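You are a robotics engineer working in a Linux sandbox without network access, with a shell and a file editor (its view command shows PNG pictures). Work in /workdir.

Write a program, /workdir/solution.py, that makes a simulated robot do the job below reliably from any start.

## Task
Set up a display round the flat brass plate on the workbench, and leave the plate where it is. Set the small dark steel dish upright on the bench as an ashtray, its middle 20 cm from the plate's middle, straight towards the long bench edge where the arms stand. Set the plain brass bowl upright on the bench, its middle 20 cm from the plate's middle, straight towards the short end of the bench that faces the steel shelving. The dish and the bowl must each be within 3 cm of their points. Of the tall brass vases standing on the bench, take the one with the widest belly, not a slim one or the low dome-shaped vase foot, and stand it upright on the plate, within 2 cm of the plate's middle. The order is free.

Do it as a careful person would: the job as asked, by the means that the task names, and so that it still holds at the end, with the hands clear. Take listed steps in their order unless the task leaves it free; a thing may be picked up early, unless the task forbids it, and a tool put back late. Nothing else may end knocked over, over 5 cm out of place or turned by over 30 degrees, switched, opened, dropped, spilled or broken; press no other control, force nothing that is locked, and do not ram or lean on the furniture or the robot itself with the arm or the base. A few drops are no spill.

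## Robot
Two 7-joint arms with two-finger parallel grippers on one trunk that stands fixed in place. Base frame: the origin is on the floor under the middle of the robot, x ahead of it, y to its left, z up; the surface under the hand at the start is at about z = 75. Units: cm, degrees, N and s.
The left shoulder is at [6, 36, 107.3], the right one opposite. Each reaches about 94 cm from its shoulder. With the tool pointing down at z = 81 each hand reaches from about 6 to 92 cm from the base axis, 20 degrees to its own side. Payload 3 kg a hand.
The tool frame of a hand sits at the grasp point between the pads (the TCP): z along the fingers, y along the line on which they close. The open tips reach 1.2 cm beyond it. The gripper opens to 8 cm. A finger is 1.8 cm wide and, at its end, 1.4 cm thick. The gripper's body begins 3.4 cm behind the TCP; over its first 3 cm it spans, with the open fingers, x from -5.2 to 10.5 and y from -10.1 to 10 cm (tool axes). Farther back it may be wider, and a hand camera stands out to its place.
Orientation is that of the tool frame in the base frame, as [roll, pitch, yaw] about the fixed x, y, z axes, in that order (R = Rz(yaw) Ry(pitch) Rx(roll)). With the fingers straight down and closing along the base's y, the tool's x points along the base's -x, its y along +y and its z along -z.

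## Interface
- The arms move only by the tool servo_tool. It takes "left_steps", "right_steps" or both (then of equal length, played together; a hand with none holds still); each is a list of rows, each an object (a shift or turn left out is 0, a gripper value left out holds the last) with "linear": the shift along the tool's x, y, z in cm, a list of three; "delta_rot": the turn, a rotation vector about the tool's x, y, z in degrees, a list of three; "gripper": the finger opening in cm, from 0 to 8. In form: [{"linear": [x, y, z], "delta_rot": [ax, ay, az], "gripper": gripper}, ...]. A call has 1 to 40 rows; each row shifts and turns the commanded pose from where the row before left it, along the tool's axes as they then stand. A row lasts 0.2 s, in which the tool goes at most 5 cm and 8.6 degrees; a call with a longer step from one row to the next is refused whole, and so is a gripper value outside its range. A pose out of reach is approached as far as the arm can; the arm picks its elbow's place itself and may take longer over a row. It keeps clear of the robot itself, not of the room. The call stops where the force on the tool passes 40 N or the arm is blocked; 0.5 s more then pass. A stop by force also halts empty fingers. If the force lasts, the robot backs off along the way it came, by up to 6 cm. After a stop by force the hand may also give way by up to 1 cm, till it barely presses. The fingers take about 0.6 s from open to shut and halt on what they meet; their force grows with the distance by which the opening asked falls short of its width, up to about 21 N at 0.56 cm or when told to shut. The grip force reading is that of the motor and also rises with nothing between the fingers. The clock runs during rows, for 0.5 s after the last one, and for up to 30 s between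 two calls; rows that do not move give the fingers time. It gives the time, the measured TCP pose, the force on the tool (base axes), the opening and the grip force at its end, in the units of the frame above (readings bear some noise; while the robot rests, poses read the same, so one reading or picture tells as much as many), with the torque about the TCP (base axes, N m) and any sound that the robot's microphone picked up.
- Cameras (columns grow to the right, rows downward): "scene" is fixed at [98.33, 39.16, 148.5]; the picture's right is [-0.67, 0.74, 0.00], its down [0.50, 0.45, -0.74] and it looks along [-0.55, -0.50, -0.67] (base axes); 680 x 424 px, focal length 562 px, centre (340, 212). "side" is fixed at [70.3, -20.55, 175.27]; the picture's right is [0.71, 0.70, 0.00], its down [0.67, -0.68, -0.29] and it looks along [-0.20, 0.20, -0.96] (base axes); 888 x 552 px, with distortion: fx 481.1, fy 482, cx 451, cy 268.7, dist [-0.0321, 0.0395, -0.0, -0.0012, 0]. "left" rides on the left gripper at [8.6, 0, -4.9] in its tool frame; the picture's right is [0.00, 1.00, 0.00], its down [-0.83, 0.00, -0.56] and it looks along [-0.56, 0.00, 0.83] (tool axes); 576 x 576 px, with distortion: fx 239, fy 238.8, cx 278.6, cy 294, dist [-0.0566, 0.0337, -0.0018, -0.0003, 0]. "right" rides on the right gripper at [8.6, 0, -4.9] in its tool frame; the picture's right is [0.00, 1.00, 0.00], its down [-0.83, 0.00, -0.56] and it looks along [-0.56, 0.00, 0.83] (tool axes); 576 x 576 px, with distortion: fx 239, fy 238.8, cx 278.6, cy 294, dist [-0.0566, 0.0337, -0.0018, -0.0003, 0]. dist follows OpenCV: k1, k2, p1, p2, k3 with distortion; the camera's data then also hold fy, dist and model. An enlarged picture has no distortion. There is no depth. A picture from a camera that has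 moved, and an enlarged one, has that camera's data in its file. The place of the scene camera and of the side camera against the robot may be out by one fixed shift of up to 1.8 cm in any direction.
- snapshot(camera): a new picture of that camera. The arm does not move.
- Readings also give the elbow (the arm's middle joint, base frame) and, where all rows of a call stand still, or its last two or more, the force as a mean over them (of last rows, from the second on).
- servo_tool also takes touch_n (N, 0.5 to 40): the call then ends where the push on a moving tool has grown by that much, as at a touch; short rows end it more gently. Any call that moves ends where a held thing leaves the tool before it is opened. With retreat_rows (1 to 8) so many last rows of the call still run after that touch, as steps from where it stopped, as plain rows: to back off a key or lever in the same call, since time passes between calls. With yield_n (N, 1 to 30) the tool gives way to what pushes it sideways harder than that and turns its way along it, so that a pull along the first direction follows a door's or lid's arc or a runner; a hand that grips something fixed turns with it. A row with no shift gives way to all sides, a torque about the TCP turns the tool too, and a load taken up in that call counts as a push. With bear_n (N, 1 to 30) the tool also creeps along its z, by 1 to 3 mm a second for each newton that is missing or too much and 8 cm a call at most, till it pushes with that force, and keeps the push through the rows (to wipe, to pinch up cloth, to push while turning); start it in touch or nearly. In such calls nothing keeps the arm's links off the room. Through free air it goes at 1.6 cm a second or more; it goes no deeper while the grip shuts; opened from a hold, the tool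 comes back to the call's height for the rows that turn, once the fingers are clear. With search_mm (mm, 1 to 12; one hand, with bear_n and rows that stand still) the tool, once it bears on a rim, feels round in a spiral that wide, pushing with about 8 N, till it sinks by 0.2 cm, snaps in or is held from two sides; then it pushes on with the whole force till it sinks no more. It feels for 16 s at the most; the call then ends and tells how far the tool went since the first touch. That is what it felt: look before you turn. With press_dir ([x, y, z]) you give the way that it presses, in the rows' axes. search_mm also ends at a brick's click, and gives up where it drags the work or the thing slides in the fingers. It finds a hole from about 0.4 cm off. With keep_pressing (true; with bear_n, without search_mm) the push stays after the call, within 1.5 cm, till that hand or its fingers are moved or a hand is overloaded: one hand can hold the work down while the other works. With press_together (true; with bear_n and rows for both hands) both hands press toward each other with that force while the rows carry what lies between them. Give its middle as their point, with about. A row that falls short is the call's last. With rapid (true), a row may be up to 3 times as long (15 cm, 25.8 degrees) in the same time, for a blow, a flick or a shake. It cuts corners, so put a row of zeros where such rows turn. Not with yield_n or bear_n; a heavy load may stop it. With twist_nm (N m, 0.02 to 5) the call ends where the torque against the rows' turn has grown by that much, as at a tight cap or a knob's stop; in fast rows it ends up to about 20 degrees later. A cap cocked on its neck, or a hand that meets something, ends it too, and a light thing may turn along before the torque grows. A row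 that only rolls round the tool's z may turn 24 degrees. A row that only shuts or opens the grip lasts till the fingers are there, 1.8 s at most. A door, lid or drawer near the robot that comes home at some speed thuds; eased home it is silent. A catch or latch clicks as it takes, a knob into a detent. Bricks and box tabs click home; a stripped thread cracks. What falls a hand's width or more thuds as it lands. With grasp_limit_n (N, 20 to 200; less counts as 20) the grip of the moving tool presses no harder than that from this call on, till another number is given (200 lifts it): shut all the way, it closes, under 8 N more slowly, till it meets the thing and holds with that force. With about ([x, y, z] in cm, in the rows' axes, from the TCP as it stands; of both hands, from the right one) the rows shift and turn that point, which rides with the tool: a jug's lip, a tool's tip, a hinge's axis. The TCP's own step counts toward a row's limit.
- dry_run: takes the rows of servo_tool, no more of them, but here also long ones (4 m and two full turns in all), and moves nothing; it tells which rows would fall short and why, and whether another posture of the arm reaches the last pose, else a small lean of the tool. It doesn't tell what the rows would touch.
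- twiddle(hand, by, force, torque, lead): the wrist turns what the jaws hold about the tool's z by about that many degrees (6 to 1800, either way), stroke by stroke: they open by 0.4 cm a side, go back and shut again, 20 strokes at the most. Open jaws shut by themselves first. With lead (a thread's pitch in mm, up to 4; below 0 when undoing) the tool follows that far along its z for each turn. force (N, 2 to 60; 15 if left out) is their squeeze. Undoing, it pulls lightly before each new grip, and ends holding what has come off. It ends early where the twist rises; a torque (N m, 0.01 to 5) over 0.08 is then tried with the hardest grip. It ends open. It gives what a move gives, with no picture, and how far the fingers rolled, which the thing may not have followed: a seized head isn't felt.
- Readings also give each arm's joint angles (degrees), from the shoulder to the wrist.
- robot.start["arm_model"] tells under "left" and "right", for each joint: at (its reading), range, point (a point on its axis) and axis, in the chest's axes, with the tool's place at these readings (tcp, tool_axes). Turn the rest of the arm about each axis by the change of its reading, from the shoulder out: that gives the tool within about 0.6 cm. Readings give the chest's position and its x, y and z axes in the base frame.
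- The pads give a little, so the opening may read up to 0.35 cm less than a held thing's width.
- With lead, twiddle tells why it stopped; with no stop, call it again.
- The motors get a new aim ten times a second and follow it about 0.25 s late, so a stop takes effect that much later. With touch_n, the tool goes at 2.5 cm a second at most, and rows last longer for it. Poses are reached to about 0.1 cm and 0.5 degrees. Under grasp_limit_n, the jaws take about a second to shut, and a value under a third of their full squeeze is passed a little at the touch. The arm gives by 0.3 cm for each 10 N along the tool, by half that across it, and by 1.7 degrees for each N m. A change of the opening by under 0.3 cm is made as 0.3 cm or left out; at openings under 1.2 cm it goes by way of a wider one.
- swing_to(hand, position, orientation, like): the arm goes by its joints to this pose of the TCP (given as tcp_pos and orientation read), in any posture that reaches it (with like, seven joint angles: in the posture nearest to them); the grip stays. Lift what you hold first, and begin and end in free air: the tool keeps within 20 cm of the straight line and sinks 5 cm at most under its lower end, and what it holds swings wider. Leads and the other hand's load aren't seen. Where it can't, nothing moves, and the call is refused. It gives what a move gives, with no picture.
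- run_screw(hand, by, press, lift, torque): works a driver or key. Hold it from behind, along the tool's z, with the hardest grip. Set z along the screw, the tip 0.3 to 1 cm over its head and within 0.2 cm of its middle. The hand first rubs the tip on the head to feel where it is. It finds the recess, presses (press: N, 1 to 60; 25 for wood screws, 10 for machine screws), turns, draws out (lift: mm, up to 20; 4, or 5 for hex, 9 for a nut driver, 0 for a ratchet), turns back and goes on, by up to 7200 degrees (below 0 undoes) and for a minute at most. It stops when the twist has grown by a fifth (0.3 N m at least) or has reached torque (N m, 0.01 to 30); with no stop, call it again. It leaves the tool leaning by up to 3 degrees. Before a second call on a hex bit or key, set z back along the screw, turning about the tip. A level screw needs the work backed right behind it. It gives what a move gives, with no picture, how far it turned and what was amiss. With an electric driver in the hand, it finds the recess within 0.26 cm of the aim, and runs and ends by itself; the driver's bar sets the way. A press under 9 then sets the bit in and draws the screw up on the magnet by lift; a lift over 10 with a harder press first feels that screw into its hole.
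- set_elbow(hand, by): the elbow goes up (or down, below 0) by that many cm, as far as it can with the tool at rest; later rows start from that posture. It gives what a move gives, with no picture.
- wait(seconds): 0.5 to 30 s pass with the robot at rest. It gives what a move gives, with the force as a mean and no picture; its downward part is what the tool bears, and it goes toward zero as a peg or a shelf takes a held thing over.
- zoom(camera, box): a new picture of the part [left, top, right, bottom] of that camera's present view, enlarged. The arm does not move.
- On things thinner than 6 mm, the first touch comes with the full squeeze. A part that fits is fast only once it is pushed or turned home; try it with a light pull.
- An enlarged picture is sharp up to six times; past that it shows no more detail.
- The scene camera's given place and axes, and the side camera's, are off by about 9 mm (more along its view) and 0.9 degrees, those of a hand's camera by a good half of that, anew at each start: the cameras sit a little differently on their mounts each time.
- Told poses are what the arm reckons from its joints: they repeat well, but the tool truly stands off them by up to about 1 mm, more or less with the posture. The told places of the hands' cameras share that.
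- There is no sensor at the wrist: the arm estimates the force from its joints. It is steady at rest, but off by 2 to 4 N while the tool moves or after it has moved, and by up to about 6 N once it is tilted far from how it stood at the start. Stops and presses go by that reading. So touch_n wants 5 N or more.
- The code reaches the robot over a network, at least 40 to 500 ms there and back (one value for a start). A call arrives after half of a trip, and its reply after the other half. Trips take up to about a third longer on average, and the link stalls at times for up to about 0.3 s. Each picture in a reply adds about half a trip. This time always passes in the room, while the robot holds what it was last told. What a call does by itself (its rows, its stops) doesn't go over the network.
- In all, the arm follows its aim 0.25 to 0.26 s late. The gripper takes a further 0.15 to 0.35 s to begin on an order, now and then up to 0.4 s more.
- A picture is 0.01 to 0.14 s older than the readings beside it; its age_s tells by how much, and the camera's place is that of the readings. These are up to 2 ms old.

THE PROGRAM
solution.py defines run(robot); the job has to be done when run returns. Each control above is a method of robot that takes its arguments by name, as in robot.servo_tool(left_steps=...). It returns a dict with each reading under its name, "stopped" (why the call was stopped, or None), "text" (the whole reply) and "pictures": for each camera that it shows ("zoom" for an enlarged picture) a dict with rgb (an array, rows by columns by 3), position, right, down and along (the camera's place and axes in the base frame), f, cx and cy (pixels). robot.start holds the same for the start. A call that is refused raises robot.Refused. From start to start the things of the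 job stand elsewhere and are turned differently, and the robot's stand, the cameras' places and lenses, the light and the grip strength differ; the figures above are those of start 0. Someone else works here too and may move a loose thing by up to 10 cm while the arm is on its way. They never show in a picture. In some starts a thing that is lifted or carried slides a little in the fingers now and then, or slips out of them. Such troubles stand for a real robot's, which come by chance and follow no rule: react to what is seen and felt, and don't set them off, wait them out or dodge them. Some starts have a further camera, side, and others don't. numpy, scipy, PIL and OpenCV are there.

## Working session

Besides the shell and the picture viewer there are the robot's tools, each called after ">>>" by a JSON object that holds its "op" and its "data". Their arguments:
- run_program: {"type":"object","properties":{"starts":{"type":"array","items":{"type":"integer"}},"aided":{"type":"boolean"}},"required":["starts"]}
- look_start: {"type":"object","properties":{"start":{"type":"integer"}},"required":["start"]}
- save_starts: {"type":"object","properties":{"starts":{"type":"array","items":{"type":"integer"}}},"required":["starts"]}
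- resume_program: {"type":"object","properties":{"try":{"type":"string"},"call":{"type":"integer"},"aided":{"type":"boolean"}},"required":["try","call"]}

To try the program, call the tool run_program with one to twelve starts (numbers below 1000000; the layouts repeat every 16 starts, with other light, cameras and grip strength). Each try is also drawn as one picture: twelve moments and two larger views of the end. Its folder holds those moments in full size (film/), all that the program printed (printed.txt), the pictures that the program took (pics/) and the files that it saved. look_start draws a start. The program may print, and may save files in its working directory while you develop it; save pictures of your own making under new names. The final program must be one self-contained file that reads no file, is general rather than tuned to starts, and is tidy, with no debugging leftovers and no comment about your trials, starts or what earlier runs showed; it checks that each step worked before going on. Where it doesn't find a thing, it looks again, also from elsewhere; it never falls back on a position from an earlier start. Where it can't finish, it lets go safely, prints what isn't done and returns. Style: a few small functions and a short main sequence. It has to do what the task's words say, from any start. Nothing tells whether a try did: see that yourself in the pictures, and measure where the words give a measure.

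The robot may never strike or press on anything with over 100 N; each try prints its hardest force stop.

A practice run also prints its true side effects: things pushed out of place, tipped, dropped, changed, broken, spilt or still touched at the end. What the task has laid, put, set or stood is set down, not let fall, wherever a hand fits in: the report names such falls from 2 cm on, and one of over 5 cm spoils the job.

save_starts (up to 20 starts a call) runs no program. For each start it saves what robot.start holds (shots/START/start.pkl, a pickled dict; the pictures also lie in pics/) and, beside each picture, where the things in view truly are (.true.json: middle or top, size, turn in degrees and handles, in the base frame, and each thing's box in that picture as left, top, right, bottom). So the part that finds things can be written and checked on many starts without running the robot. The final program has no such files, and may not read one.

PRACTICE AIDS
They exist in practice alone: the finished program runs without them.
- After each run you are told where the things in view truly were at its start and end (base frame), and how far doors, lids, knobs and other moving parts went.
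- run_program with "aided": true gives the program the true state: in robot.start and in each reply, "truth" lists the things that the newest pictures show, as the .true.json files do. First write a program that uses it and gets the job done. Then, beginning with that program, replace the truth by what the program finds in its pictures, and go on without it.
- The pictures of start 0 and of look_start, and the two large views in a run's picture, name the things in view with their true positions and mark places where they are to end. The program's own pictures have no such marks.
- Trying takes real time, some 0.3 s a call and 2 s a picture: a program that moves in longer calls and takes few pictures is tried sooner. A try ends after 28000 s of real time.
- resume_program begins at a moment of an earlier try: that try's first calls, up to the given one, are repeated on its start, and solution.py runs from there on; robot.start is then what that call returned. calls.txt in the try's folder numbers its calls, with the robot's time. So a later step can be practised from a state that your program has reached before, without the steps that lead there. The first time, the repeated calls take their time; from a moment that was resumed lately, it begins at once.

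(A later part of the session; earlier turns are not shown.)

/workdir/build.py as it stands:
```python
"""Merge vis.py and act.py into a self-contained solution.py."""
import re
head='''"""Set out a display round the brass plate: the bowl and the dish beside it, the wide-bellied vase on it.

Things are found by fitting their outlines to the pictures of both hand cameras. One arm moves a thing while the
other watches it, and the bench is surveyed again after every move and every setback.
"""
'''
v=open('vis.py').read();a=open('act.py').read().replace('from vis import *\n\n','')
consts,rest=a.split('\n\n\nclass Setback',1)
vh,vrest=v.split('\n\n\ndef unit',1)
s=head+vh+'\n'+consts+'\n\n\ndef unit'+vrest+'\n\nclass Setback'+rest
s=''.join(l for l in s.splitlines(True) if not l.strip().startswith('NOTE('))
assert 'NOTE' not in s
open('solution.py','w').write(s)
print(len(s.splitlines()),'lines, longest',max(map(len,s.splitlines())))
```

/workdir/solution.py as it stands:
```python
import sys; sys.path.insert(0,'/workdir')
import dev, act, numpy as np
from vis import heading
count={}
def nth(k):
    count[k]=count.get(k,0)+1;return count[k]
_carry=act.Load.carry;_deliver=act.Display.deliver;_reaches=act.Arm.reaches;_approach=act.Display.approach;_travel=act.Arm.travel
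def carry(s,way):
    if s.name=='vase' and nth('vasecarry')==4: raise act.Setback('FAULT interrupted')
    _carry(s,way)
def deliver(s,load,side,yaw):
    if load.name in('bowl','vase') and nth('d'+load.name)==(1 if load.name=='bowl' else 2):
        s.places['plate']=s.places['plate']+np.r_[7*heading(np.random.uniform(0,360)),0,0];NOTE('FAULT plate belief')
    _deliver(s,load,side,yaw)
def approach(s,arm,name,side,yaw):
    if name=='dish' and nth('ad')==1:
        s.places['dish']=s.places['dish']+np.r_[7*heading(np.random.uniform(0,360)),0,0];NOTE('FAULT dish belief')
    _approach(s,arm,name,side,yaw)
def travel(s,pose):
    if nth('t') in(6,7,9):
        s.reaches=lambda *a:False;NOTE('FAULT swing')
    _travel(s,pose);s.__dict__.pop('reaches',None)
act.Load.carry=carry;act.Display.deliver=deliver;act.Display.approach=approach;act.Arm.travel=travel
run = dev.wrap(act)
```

```bash
cd /workdir; for s in 13 7; do echo == $s; grep -E "FAULT|SHIFTED|PRINT|swing|miss|short|survey|cpu" runs/012_start$s/log.txt | cut -c1-190; done; grep -B3 -A3 "track dish" runs/012_start13/log.txt | cut -c1-200 | tail -30
```

```text
== 13
    survey plate [-0.16 -0.07] vase [-0.07 -0.1 ] bowl [-0.12 -0.04] dish [-0.15 -0.05]
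    miss dish 1 0.46 11
    miss plate 1 0.35 11
    miss vase 1 0.45 11
    miss dish 1 0.23 11
    FAULT plate belief
    miss plate 1 0.71 11
    miss plate 1 0.36 11
    miss plate 1 0.68 11
    miss plate 1 0.46 11
    miss plate 1 0.35 11
    miss plate 1 0.63 11
    miss plate 1 0.33 11
    SHIFTED plate [65.   12.06 75.15  0.    0.  ] [63.29  4.94 75.15  0.01 -0.  ]
    short 0.44
    FAULT swing
54 72.1 swing left 0 [46.04, 21.97, 121.11] q [19, -24, 0, 123, 0, 81, 19] F [-0.2, 1.4, 0.7] w 7.99 0.0 
    FAULT swing
56 76.2 swing right 0 [45.97, -22.08, 121.15] q [18, -25, 1, 123, 0, 81, 19] F [0.7, 0.1, 0.2] w 7.99 0.0 
    survey plate [-0.13 -0.06] vase [-0.05 -0.12] bowl [-0.23 -0.12] dish [-0.14 -0.07]
    FAULT dish belief
    SHIFTED dish [44.34  5.8  75.16 -0.    0.  ] [39.88  0.67 75.16 -0.    0.  ]
    SHIFTED dish [44.34  5.8  75.16 -0.    0.  ] [39.94  0.65 75.15 -0.   -0.  ]
PRINT Setback: something has been shifted
    FAULT swing
68 94.6 swing right 0 [45.97, -22.01, 121.14] q [18, -25, 1, 123, 0, 81, 19] F [0.8, 1.1, -0.1] w 7.99 0.1 
    survey plate [-0.16 -0.07] vase [-0.12 -0.15] bowl [-0.28 -0.17] dish [-0.16 -0.08]
    miss vase 1 0.43 11
    miss bowl 1 0.5 11
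    miss vase 1 0.43 11
    miss bowl 1 0.33 11
    short 0.48
    survey plate [-0.15 -0.07] vase [-0.06 -0.11] bowl [-0.24 -0.15] dish [-0.15 -0.05]
    miss dish 1 0.0 11
    miss dish 1 0.31 11
    miss plate 1 0.37 11
    miss dish 1 0.32 11
    miss dish 1 0.0 11
    miss dish 1 0.0 11
    short 2.65
PRINT Setback: FAULT interrupted
    survey plate [-0.15 -0.09] vase [-0.04 -0.09] bowl [-0.27 -0.19] dish [-0.14 -0.06]
    miss dish 1 0.0 11
    miss dish 1 0.31 11
    miss plate 1 0.37 11
    miss dish 1 0.32 11
    FAULT plate belief
    miss plate 1 0.12 11
    SHIFTED plate [63.89 12.2  75.16  0.   -0.  ] [63.32  5.45 75.16  0.   -0.01]
    miss dish 1 0.0 11
    miss dish 1 0.0 11
    miss dish 1 0.0 11
    short 0.08
    survey plate [-0.19 -0.11] vase [-0.02 -0.17] bowl [-0.28 -0.2 ] dish [-0.16 -0.08]
cpu 42.443949656
== 7
    survey dish [-0.1  -0.11] plate [-0.08 -0.17] bowl [-0.08 -0.09] vase [-0.09 -0.21]
    miss vase 1 0.55 11
    miss dish 1 0.25 11
    miss vase 1 0.24 11
    FAULT plate belief
    miss plate 1 0.54 11
    miss plate 1 0.48 11
    miss plate 1 0.48 11
    SHIFTED plate [51.15  0.65 75.21  0.    0.  ] [58.01 -0.12 75.21  0.   -0.  ]
    short 0.43
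    FAULT swing
54 72.5 swing left 0 [45.96, 21.96, 121.23] q [19, -24, 0, 123, 0, 82, 19] F [-0.1, -0.8, 1.0] w 7.99 0.1 
    FAULT swing
56 76.7 swing right 0 [46.01, -21.97, 121.18] q [18, -24, 1, 123, 0, 82, 19] F [-0.8, -0.7, -0.6] w 7.99 0.1 
    survey dish [-0.08 -0.1 ] plate [-0.07 -0.15] bowl [-0.13 -0.22] vase [-0.07 -0.22]
    FAULT dish belief
    SHIFTED dish [40.66  1.1  75.21  0.    0.  ] [34.9  -1.47 75.21 -0.   -0.  ]
    SHIFTED dish [40.66  1.1  75.21  0.    0.  ] [34.62 -2.46 75.2   0.   -0.  ]
PRINT Setback: something has been shifted
    FAULT swing
68 93.1 swing right 0 [46.0, -21.9, 121.2] q [20, -24, 0, 123, 0, 82, 20] F [0.4, 0.2, 0.3] w 7.96 0.1 
    survey dish [-0.1 -0.1] plate [-0.09 -0.12] bowl [-0.13 -0.22] vase [-0.08 -0.22]
    miss plate 1 0.46 11
    miss bowl 1 0.37 11
    miss vase 1 0.3 11
    miss plate 1 0.4 11
    miss bowl 1 0.2 11
    miss vase 1 0.2 11
    short 0.4
    survey dish [-0.07 -0.2 ] plate [-0.12 -0.19] bowl [-0.14 -0.29] vase [-0.17 -0.28]
    miss dish 1 0.38 11
    miss dish 1 0.2 11
    miss dish 1 0.0 11
    short 0.45
PRINT Setback: FAULT interrupted
    survey dish [-0.06 -0.16] plate [-0.14 -0.15] bowl [-0.16 -0.24] vase [-0.18 -0.26]
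    miss dish 1 0.4 11
    miss dish 1 0.24 11
    miss dish 1 0.0 11
    FAULT plate belief
    miss plate 1 0.16 11
    SHIFTED plate [59.44  6.92 75.21 -0.   -0.  ] [58.18  0.11 75.21 -0.01 -0.01]
    short 0.43
    survey dish [-0.05 -0.15] plate [-0.09 -0.13] bowl [-0.13 -0.24] vase [-0.05 -0.13]
cpu 41.114355137
87 120.3 servo right 6 [39.88, 5.58, 81.29] q [34, 32, 20, 116, -28, 55, 73] F [0.7, 1.2, -0.7] w 0.41 22.5 
88 snap right 32
89 snap left 33
    track dish [40.02  1.69 77.98 10.06 -0.27] 0.53 [ 0.23  1.08 -1.    9.68 -0.26] ERR [0.11 0.7  0.16] tilt 14
    via [[41.21  3.2 ]
 [42.4   4.68]] [np.float64(14.3), np.float64(3.9), np.float64(21.8)]
90 123.3 servo right 6 [43.47, 10.09, 82.06] q [37, 38, 19, 102, -27, 61, 71] F [0.2, 1.3, -1.4] w 0.41 22.2 
91 snap right 34
92 snap left 35
    track dish [43.24  6.23 78.81 10.42 -0.39] 0.49 [-0.15  1.1  -0.92  9.74 -0.08] ERR [-0.26  0.73  0.29] tilt 14
93 125.2 servo right 2 [43.7, 9.06, 82.03] q [36, 37, 19, 104, -27, 60, 71] F [0.8, 2.8, -0.7] w 0.41 22.1 
94 128.7 servo right 13 [43.74, 9.17, 77.45] q [38, 43, 17, 102, -29, 58, 72] F [0.5, 0.2, 3.1] w 0.55 26.0 STOP stopped in row 13 (right hand): the force on the tool changed by as much as was asked; 
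    short 0.48
95 snap right 36
96 snap left 37
    track dish [43.25  4.49 75.04 -3.35 -1.98] 0.48 [-0.42  0.32 -0.17 -2.93 -1.57] ERR [-0.49  0.55 -0.06] tilt 1
97 131.2 servo right 1 [43.68, 9.06, 77.38] q [37, 42, 17, 103, -29, 56, 72] F [0.0, 0.7, -0.2] w 2.96 0.1 
98 133.4 servo right 8 [43.64, 13.8, 90.52] q [39, 35, 20, 94, -23, 72, 69] F [0.4, 0.5, -0.3] w 2.96 0.0 
99 135.8 servo right 8 [43.67, 13.8, 119.16] q [43, 28, 21, 62, -20, 109, 60] F [0.1, 0.6, -0.2] w 2.96 0.0 
```

```bash
cd /workdir && cp solution.py faulttest1.py && python3 build.py && python3 -m pyflakes solution.py 2>&1 | head; python3 -c "import solution"; sed -n 1,50p solution.py
```

```text
610 lines, longest 140
python3.13: No module named pyflakes
"""Set out a display round the brass plate: the bowl and the dish beside it, the wide-bellied vase on it.

Things are found by fitting their outlines to the pictures of both hand cameras. One arm moves a thing while the
other watches it, and the bench is surveyed again after every move and every setback.
"""
import cv2
import numpy as np
from scipy.interpolate import interp1d
from scipy.ndimage import map_coordinates, maximum_filter
from scipy.optimize import least_squares
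from scipy.spatial.transform import Rotation, Slerp

UP = np.array([0.0, 0.0, 1.0])
# Radius and height of each thing, cm.
SIZE = {"plate": (10.6, 2.0), "bowl": (7.24, 5.96), "dish": (5.35, 2.2), "vase": (5.0, 31.3)}
# Heights and radii along the wide-bellied vase.
PROFILE = ([3.2, 5, 6.5, 8, 9.5, 11, 12.5, 14, 15.5, 17, 18.5, 20, 21, 21.8, 23.2, 24.6, 27, 28.5, 29.3, 30.3],
           [2.8, 3.35, 3.8, 4.25, 4.66, 4.92, 5.0, 4.76, 4.14, 3.06, 1.98, 1.42, 1.65, 1.6, 1.95, 1.4, 1.5, 1.8, 2.1, 2.8])
# Edges of a dark finger pad, from the middle of its face: both ends and the outward direction.
PAD = [([0.9, 0.15, 0.76], [0.9, 0.75, 0.76], [0, 0, 1]), ([0.9, 0.95, -0.55], [0.9, 0.95, 0.6], [0, 1, 0]),
       ([0.6, 0.78, -0.8], [-0.7, 0.8, -0.8], [0, 1, 0]), ([-0.9, 0.15, -0.71], [-0.9, 0.7, -0.71], [0, 0, -1])]
BENCH_HEIGHT = 75.0     # nominal; measured again in the first survey
DISPLAY_RADIUS = 20.0
ROUNDS = 14             # of looking and moving one thing
CARRY_STEP = 1.4        # per row
TRAVEL_HEIGHT = 44.0    # of an empty hand: clears the vase
TOLERANCE = {"bowl": 1.8, "dish": 1.8, "vase": 1.3}
# Grasp point (distance from the axis, height) and the tool's lean from upright; the opening before and while
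# holding; squeeze; stand-offs to look from; carrying height and stride; how far it may shift and turn in the fingers.
GRASP = {"bowl": dict(out=6.4, up=4.6, lean=17.5, opening=4, held=(0.12, 1.8), squeeze=30, looks=(12, 5),
                      lift=4.7, stride=9, play=(0.2, 0.2, 0.8, 6, 6, 8)),
         "dish": dict(out=5.0, up=2.15, lean=20.0, opening=3, held=(0.12, 1.8), squeeze=30, looks=(12, 5),
                      lift=4.0, stride=9, play=(0.2, 0.2, 0.4, 12, 12, 8)),
         "vase": dict(out=0.1, up=21.5, lean=75.0, opening=8, held=(2.3, 6.5), squeeze=200, looks=(22, 13, 6),
                      lift=6.0, stride=4, play=(0.2, 0.2, 2.5, 4, 4, 0))}
# Balls (x, y, z, radius in the tool frame) that cover fingers, body, wrist and camera.
HAND = np.array([[0, y, z, 2.4] for y in (-8, -4, 0, 4, 8) for z in (-5.7, -8)] + [[0, 0, z, 6] for z in (-14, -21, -28)]
                + [[0, 7, -13, 4], [0, -7, -13, 4], [-4.2, 0, -6.6, 2.3], [9.6, 0, -6.7, 2.2], [0, 2, 0, 1.5], [0, -2, 0, 1.5]])
DOWN = np.diag([-1.0, 1.0, -1.0])
# Where the left hand looks from (x, y, turn, tip upwards); the right hand mirrors it.
STANCES = [(46, 22, 0, 0), (58, 28, -55, 0), (60, 18, -15, 0)]
WATCH = (44, 42, -45, 18)


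def unit(v):
    return v / np.linalg.norm(v, axis=-1, keepdims=True)


def heading(degrees):
    a = np.radians(degrees)
```

>>> {"op": "run_program", "data": {"starts": [32,33,34,35,36,37,38,39,40,41,42,43]}}

```text
start 32: the program ran to its end; ended at 278 s after 173 calls; force stops 0; side effects: none; picture: runs/013_start32/film.png
truly, at the start (base frame, cm): dark steel dish middle [37.3, -9.2, 76.1], turned -96.0 degrees; workbench left end top [47.0, -2.0, 75.0], turned -90.0 degrees; plain brass bowl middle [55.5, -20.1, 78.0], turned -99.0 degrees; wide brass vase middle [74.3, -16.8, 90.6], turned 146.0 degrees; plain brass plate middle [55.0, 6.2, 76.0], turned -90.0 degrees; red-banded punch middle [41.1, -37.7, 81.9], turned 45.0 degrees; blue-banded punch middle [41.5, -42.1, 81.9], turned 88.0 degrees; green-banded punch middle [41.5, -46.3, 81.9], turned 143.0 degrees; wooden punch block middle [41.5, -44.0, 77.7], turned -90.0 degrees; wooden-handled scriber middle [49.6, -46.8, 75.6], turned -87.0 degrees
truly, at the end (base frame, cm): dark steel dish middle [34.5, 5.4, 76.1], turned -103.0 degrees; workbench left end top [47.0, -2.0, 75.0], turned -90.0 degrees; plain brass bowl middle [54.9, 26.1, 78.0], turned -108.0 degrees; wide brass vase middle [55.0, 5.8, 91.0], turned 156.0 degrees; plain brass plate middle [55.0, 6.2, 76.0], turned -90.0 degrees; red-banded punch middle [41.1, -37.7, 81.9], turned 45.0 degrees; blue-banded punch middle [41.5, -42.1, 81.9], turned 88.0 degrees
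Setback: the right hand did not get there (stopped in row 6 (right hand): the held thing left the tool; the commanded pose is now the measured one)

start 33: the program ran to its end; ended at 189 s after 143 calls; force stops 0; side effects: none; picture: runs/013_start33/film.png
truly, at the start (base frame, cm): dark steel dish middle [41.1, -4.8, 76.1], turned 162.0 degrees; workbench left end top [52.0, -7.0, 75.0], turned -90.0 degrees; plain brass bowl middle [46.9, -27.4, 78.0], turned -171.0 degrees; wide brass vase middle [80.8, -27.3, 90.6], turned 2.0 degrees; plain brass plate middle [64.4, 1.2, 76.0], turned -90.0 degrees; red-banded punch middle [46.1, -42.7, 81.9], turned 45.0 degrees; blue-banded punch middle [46.5, -47.1, 81.9], turned 88.0 degrees; green-banded punch middle [46.5, -51.3, 81.9], turned 143.0 degrees; wooden punch block middle [46.5, -49.0, 77.7], turned -90.0 degrees; wooden-handled scriber middle [54.6, -51.8, 75.6], turned -87.0 degrees
truly, at the end (base frame, cm): dark steel dish middle [44.6, 0.6, 76.1], turned 157.0 degrees; workbench left end top [52.0, -7.0, 75.0], turned -90.0 degrees; plain brass bowl middle [64.0, 21.2, 78.0], turned -164.0 degrees; wide brass vase middle [64.6, 1.2, 91.0], turned 25.0 degrees; plain brass plate middle [64.4, 1.2, 76.0], turned -90.0 degrees; red-banded punch middle [46.1, -42.7, 81.9], turned 45.0 degrees

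start 34: the program ran to its end; ended at 180 s after 144 calls; force stops 0; side effects: none; picture: runs/013_start34/film.png
truly, at the start (base frame, cm): dark steel dish middle [41.0, -13.0, 76.1], turned -90.0 degrees; workbench left end top [52.0, -2.0, 75.0], turned -90.0 degrees; plain brass bowl middle [52.0, -24.0, 78.0], turned -90.0 degrees; wide brass vase middle [72.1, -15.5, 90.6], turned -15.0 degrees; plain brass plate middle [63.0, 7.0, 76.0], turned -90.0 degrees; red-banded punch middle [46.1, -37.7, 81.9], turned 45.0 degrees; blue-banded punch middle [46.5, -42.1, 81.9], turned 88.0 degrees; green-banded punch middle [46.5, -46.3, 81.9], turned 143.0 degrees; wooden-handled scriber middle [54.6, -46.8, 75.6], turned -87.0 degrees; wooden punch block middle [46.5, -44.0, 77.7], turned -90.0 degrees
truly, at the end (base frame, cm): dark steel dish middle [42.9, 6.9, 76.1], turned -94.0 degrees; workbench left end top [52.0, -2.0, 75.0], turned -90.0 degrees; plain brass bowl middle [62.9, 27.0, 78.0], turned -92.0 degrees; wide brass vase middle [62.9, 6.9, 91.0], turned 5.0 degrees; plain brass plate middle [63.0, 7.0, 76.0], turned -90.0 degrees; red-banded punch middle [46.1, -37.7, 81.9], turned 45.0 degrees; blue-banded punch middle [46.5, -42.1, 81.9], turned 88.0 degrees

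start 35: the program ran to its end; ended at 205 s after 156 calls; force stops 0; side effects: none; picture: runs/013_start35/film.png
truly, at the start (base frame, cm): dark steel dish middle [40.7, -15.7, 76.1], turned -2.0 degrees; workbench left end top [52.0, 3.0, 75.0], turned -90.0 degrees; plain brass bowl middle [57.7, -17.9, 78.0], turned -83.0 degrees; wide brass vase middle [74.0, -10.4, 90.6], turned -163.0 degrees; plain brass plate middle [62.6, 11.6, 76.0], turned -90.0 degrees; red-banded punch middle [46.1, -32.7, 81.9], turned 45.0 degrees; blue-banded punch middle [46.5, -37.1, 81.9], turned 88.0 degrees; green-banded punch middle [46.5, -41.3, 81.9], turned 143.0 degrees; wooden-handled scriber middle [54.6, -41.8, 75.6], turned -87.0 degrees; wooden punch block middle [46.5, -39.0, 77.7], turned -90.0 degrees; large brass vase foot middle [82.4, -42.8, 84.8], turned -70.0 degrees; brown felt dauber middle [64.0, -55.0, 77.1], turned -90.0 degrees
truly, at the end (base frame, cm): dark steel dish middle [42.4, 10.9, 76.1], turned -9.0 degrees; workbench left end top [52.0, 3.0, 75.0], turned -90.0 degrees; plain brass bowl middle [62.2, 31.7, 78.0], turned -108.0 degrees; wide brass vase middle [62.3, 12.0, 91.0], turned -138.0 degrees; plain brass plate middle [62.6, 11.6, 76.0], turned -90.0 degrees; red-banded punch middle [46.1, -32.7, 81.9], turned 45.0 degrees; blue-banded punch middle [46.5, -37.1, 81.9], turned 88.0 degrees; green-banded punch middle [46.5, -41.3, 81.9], turned 143.0 degrees

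start 36: the program ran to its end; ended at 177 s after 141 calls; force stops 0; side effects: none; picture: runs/013_start36/film.png
truly, at the start (base frame, cm): dark steel dish middle [37.6, -15.6, 76.1], turned -180.0 degrees; workbench left end top [52.0, -2.0, 75.0], turned -90.0 degrees; plain brass bowl middle [52.0, -24.0, 78.0], turned -90.0 degrees; wide brass vase middle [74.7, -22.9, 90.6], turned 175.0 degrees; plain brass plate middle [60.4, -4.3, 76.0], turned -90.0 degrees; red-banded punch middle [46.1, -37.7, 81.9], turned 45.0 degrees; blue-banded punch middle [46.5, -42.1, 81.9], turned 88.0 degrees; green-banded punch middle [46.5, -46.3, 81.9], turned 143.0 degrees; wooden punch block middle [46.5, -44.0, 77.7], turned -90.0 degrees; wooden-handled scriber middle [54.6, -46.8, 75.6], turned -87.0 degrees
truly, at the end (base frame, cm): dark steel dish middle [40.5, -4.8, 76.1], turned 180.0 degrees; workbench left end top [52.0, -2.0, 75.0], turned -90.0 degrees; plain brass bowl middle [60.0, 15.6, 78.0], turned -108.0 degrees; wide brass vase middle [60.6, -4.1, 91.0], turned -166.0 degrees; plain brass plate middle [60.4, -4.3, 76.0], turned -90.0 degrees; red-banded punch middle [46.1, -37.7, 81.9], turned 45.0 degrees; blue-banded punch middle [46.5, -42.1, 81.9], turned 88.0 degrees

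start 37: the program ran to its end; ended at 159 s after 138 calls; force stops 0; side effects: none; picture: runs/013_start37/film.png
truly, at the start (base frame, cm): dark steel dish middle [47.2, 3.3, 76.1], turned 48.0 degrees; workbench left end top [57.0, -2.0, 75.0], turned -90.0 degrees; plain brass bowl middle [46.8, -21.8, 78.0], turned 100.0 degrees; wide brass vase middle [79.0, -13.2, 90.6], turned -28.0 degrees; plain brass plate middle [70.5, 6.0, 76.0], turned -90.0 degrees; red-banded punch middle [51.1, -37.7, 81.9], turned 45.0 degrees; blue-banded punch middle [51.5, -42.1, 81.9], turned 88.0 degrees; green-banded punch middle [51.5, -46.3, 81.9], turned 143.0 degrees; wooden punch block middle [51.5, -44.0, 77.7], turned -90.0 degrees; wooden-handled scriber middle [59.6, -46.8, 75.6], turned -87.0 degrees
truly, at the end (base frame, cm): dark steel dish middle [50.4, 5.8, 76.1], turned 50.0 degrees; workbench left end top [57.0, -2.0, 75.0], turned -90.0 degrees; plain brass bowl middle [70.7, 26.1, 78.0], turned 72.0 degrees; wide brass vase middle [70.5, 6.2, 91.0], turned -18.0 degrees; plain brass plate middle [70.5, 6.0, 76.0], turned -90.0 degrees; red-banded punch middle [51.1, -37.7, 81.9], turned 45.0 degrees; blue-banded punch middle [51.5, -42.1, 81.9], turned 88.0 degrees

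start 38: the program ran to its end; ended at 188 s after 138 calls; force stops 0; side effects: none; picture: runs/013_start38/film.png
truly, at the start (base frame, cm): dark steel dish middle [43.8, 13.5, 76.1], turned 48.0 degrees; workbench left end top [57.0, 3.0, 75.0], turned -90.0 degrees; plain brass bowl middle [45.5, -8.6, 78.0], turned 90.0 degrees; wide brass vase middle [80.9, -17.0, 90.6], turned -161.0 degrees; plain brass plate middle [68.5, 9.9, 76.0], turned -90.0 degrees; red-banded punch middle [51.1, -32.7, 81.9], turned 45.0 degrees; blue-banded punch middle [51.5, -37.1, 81.9], turned 88.0 degrees; green-banded punch middle [51.5, -41.3, 81.9], turned 143.0 degrees; wooden punch block middle [51.5, -39.0, 77.7], turned -90.0 degrees; wooden-handled scriber middle [59.6, -41.8, 75.6], turned -87.0 degrees
truly, at the end (base frame, cm): dark steel dish middle [48.4, 9.3, 76.1], turned 43.0 degrees; workbench left end top [57.0, 3.0, 75.0], turned -90.0 degrees; plain brass bowl middle [68.4, 29.9, 78.0], turned 92.0 degrees; wide brass vase middle [68.2, 10.0, 91.0], turned -138.0 degrees; plain brass plate middle [68.5, 9.9, 76.0], turned -90.0 degrees; red-banded punch middle [51.1, -32.7, 81.9], turned 45.0 degrees; blue-banded punch middle [51.5, -37.1, 81.9], turned 88.0 degrees; green-banded punch middle [51.5, -41.3, 81.9], turned 143.0 degrees

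start 39: the program ran to its end; ended at 181 s after 138 calls; force stops 0; side effects: none; picture: runs/013_start39/film.png
truly, at the start (base frame, cm): dark steel dish middle [34.8, -2.5, 76.1], turned 156.0 degrees; workbench left end top [47.0, -2.0, 75.0], turned -90.0 degrees; plain brass bowl middle [47.0, -24.0, 78.0], turned -90.0 degrees; wide brass vase middle [72.2, -18.7, 90.6], turned 180.0 degrees; plain brass plate middle [58.2, 0.2, 76.0], turned -90.0 degrees; red-banded punch middle [41.1, -37.7, 81.9], turned 45.0 degrees; blue-banded punch middle [41.5, -42.1, 81.9], turned 88.0 degrees; green-banded punch middle [41.5, -46.3, 81.9], turned 143.0 degrees; wooden-handled scriber middle [49.6, -46.8, 75.6], turned -87.0 degrees; large brass vase foot middle [77.4, -47.8, 84.8], turned -70.0 degrees; wooden punch block middle [41.5, -44.0, 77.7], turned -90.0 degrees; brown felt dauber middle [59.0, -60.0, 77.1], turned -90.0 degrees
truly, at the end (base frame, cm): dark steel dish middle [38.3, -0.3, 76.1], turned 155.0 degrees; workbench left end top [47.0, -2.0, 75.0], turned -90.0 degrees; plain brass bowl middle [58.0, 20.1, 78.0], turned -108.0 degrees; wide brass vase middle [58.2, 0.5, 91.0], turned -160.0 degrees; plain brass plate middle [58.2, 0.2, 76.0], turned -90.0 degrees; red-banded punch middle [41.1, -37.7, 81.9], turned 45.0 degrees; blue-banded punch middle [41.5, -42.1, 81.9], turned 88.0 degrees

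start 40: the program ran to its end; ended at 206 s after 150 calls; force stops 0; side effects: none; picture: runs/013_start40/film.png
truly, at the start (base frame, cm): dark steel dish middle [37.7, -27.8, 76.1], turned 3.0 degrees; workbench left end top [52.0, -7.0, 75.0], turned -90.0 degrees; plain brass bowl middle [56.0, -30.7, 78.0], turned -83.0 degrees; wide brass vase middle [73.8, -24.5, 90.6], turned -33.0 degrees; plain brass plate middle [59.9, 1.8, 76.0], turned -90.0 degrees; red-banded punch middle [46.1, -42.7, 81.9], turned 45.0 degrees; blue-banded punch middle [46.5, -47.1, 81.9], turned 88.0 degrees; green-banded punch middle [46.5, -51.3, 81.9], turned 143.0 degrees; wooden punch block middle [46.5, -49.0, 77.7], turned -90.0 degrees; wooden-handled scriber middle [54.6, -51.8, 75.6], turned -87.0 degrees
truly, at the end (base frame, cm): dark steel dish middle [40.0, 1.3, 76.1], turned -1.0 degrees; workbench left end top [52.0, -7.0, 75.0], turned -90.0 degrees; plain brass bowl middle [59.7, 21.8, 78.0], turned -108.0 degrees; wide brass vase middle [59.5, 2.3, 91.0], turned 5.0 degrees; plain brass plate middle [59.9, 1.8, 76.0], turned -90.0 degrees; red-banded punch middle [46.1, -42.7, 81.9], turned 45.0 degrees

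start 41: the program ran to its end; ended at 193 s after 142 calls; force stops 0; side effects: none; picture: runs/013_start41/film.png
truly, at the start (base frame, cm): dark steel dish middle [43.2, -11.1, 76.1], turned -92.0 degrees; workbench left end top [52.0, -2.0, 75.0], turned -90.0 degrees; plain brass bowl middle [57.3, -20.2, 78.0], turned 86.0 degrees; wide brass vase middle [72.1, -17.0, 90.6], turned -86.0 degrees; plain brass plate middle [63.5, 5.9, 76.0], turned -90.0 degrees; red-banded punch middle [46.1, -37.7, 81.9], turned 45.0 degrees; blue-banded punch middle [46.5, -42.1, 81.9], turned 88.0 degrees; green-banded punch middle [46.5, -46.3, 81.9], turned 143.0 degrees; wooden punch block middle [46.5, -44.0, 77.7], turned -90.0 degrees; wooden-handled scriber middle [54.6, -46.8, 75.6], turned -87.0 degrees
truly, at the end (base frame, cm): dark steel dish middle [43.5, 5.6, 76.1], turned -95.0 degrees; workbench left end top [52.0, -2.0, 75.0], turned -90.0 degrees; plain brass bowl middle [63.3, 26.0, 78.0], turned 77.0 degrees; wide brass vase middle [63.2, 6.0, 91.0], turned -66.0 degrees; plain brass plate middle [63.5, 5.9, 76.0], turned -90.0 degrees; red-banded punch middle [46.1, -37.7, 81.9], turned 45.0 degrees; blue-banded punch middle [46.5, -42.1, 81.9], turned 88.0 degrees

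start 42: the program ran to its end; ended at 191 s after 135 calls; force stops 0; side effects: none; picture: runs/013_start42/film.png
truly, at the start (base frame, cm): dark steel dish middle [48.5, 13.7, 76.1], turned 60.0 degrees; workbench left end top [57.0, 3.0, 75.0], turned -90.0 degrees; plain brass bowl middle [57.0, -19.0, 78.0], turned -90.0 degrees; wide brass vase middle [76.5, -16.3, 90.6], turned 58.0 degrees; plain brass plate middle [70.6, 3.7, 76.0], turned -90.0 degrees; red-banded punch middle [51.1, -32.7, 81.9], turned 45.0 degrees; blue-banded punch middle [51.5, -37.1, 81.9], turned 88.0 degrees; green-banded punch middle [51.5, -41.3, 81.9], turned 143.0 degrees; wooden punch block middle [51.5, -39.0, 77.7], turned -90.0 degrees; wooden-handled scriber middle [59.6, -41.8, 75.6], turned -87.0 degrees
truly, at the end (base frame, cm): dark steel dish middle [50.6, 3.0, 76.1], turned 51.0 degrees; workbench left end top [57.0, 3.0, 75.0], turned -90.0 degrees; plain brass bowl middle [70.6, 23.6, 78.0], turned -108.0 degrees; wide brass vase middle [70.6, 3.8, 91.0], turned 68.0 degrees; plain brass plate middle [70.6, 3.7, 76.0], turned -90.0 degrees; red-banded punch middle [51.1, -32.7, 81.9], turned 45.0 degrees; blue-banded punch middle [51.5, -37.1, 81.9], turned 88.0 degrees; green-banded punch middle [51.5, -41.3, 81.9], turned 143.0 degrees

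start 43: the program ran to its end; ended at 170 s after 138 calls; force stops 0; side effects: none; picture: runs/013_start43/film.png
truly, at the start (base frame, cm): dark steel dish middle [32.7, -1.0, 76.1], turned -82.0 degrees; workbench left end top [47.0, -2.0, 75.0], turned -90.0 degrees; plain brass bowl middle [47.0, -24.0, 78.0], turned -90.0 degrees; wide brass vase middle [62.6, -15.9, 90.6], turned 137.0 degrees; plain brass plate middle [56.7, 4.0, 76.0], turned -90.0 degrees; red-banded punch middle [41.1, -37.7, 81.9], turned 45.0 degrees; blue-banded punch middle [41.5, -42.1, 81.9], turned 88.0 degrees; green-banded punch middle [41.5, -46.3, 81.9], turned 143.0 degrees; wooden punch block middle [41.5, -44.0, 77.7], turned -90.0 degrees; wooden-handled scriber middle [49.6, -46.8, 75.6], turned -87.0 degrees; large brass vase foot middle [77.4, -47.8, 84.8], turned -70.0 degrees; brown felt dauber middle [59.0, -60.0, 77.1], turned -90.0 degrees
truly, at the end (base frame, cm): dark steel dish middle [36.8, 3.7, 76.1], turned -85.0 degrees; workbench left end top [47.0, -2.0, 75.0], turned -90.0 degrees; plain brass bowl middle [56.6, 23.9, 78.0], turned -109.0 degrees; wide brass vase middle [56.6, 4.0, 91.0], turned 155.0 degrees; plain brass plate middle [56.7, 4.0, 76.0], turned -90.0 degrees; red-banded punch middle [41.1, -37.7, 81.9], turned 45.0 degrees; blue-banded punch middle [41.5, -42.1, 81.9], turned 88.0 degrees
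```

```bash
cd /workdir && cp solution.py solution_v3.py && ls runs/013_start32 runs/013_start32/film | head -40; cat runs/013_start32/printed.txt; python3 - <<'E'
import numpy as np
D={32:[(55,6.2),(34.5,5.4),(54.9,26.1),(55,5.8)],33:[(64.4,1.2),(44.6,.6),(64,21.2),(64.6,1.2)],34:[(63,7),(42.9,6.9),(62.9,27),(62.9,6.9)],35:[(62.6,11.6),(42.4,10.9),(62.2,31.7),(62.3,12)],
36:[(60.4,-4.3),(40.5,-4.8),(60,15.6),(60.6,-4.1)],37:[(70.5,6),(50.4,5.8),(70.7,26.1),(70.5,6.2)],38:[(68.5,9.9),(48.4,9.3),(68.4,29.9),(68.2,10)],39:[(58.2,.2),(38.3,-.3),(58,20.1),(58.2,.5)],
40:[(59.9,1.8),(40,1.3),(59.7,21.8),(59.5,2.3)],41:[(63.5,5.9),(43.5,5.6),(63.3,26),(63.2,6)],42:[(70.6,3.7),(50.6,3),(70.6,23.6),(70.6,3.8)],43:[(56.7,4),(36.8,3.7),(56.6,23.9),(56.6,4)]}
for k,v in D.items():
    v=np.array(v);print(k,np.linalg.norm(v[1:]-v[0]-[[-20,0],[0,20],[0,0]],axis=1).round(1))
E
```

```text
runs/013_start32:
calls.txt
film
film.png
pics
printed.txt
solution.py

runs/013_start32/film:
00_0s.png
01_25s.png
02_44s.png
03_64s.png
04_84s.png
05_103s.png
06_117s.png
07_140s.png
08_168s.png
09_205s.png
10_242s.png
11_278s.png
Setback: the right hand did not get there (stopped in row 6 (right hand): the held thing left the tool; the commanded pose is now the measured one)
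32 [0.9 0.1 0.4]
33 [0.6 0.4 0.2]
34 [0.1 0.1 0.1]
35 [0.7 0.4 0.5]
36 [0.5 0.4 0.3]
37 [0.2 0.2 0.2]
38 [0.6 0.1 0.3]
39 [0.5 0.2 0.3]
40 [0.5 0.2 0.6]
41 [0.3 0.2 0.3]
42 [0.7 0.1 0.1]
43 [0.3 0.1 0.1]
```

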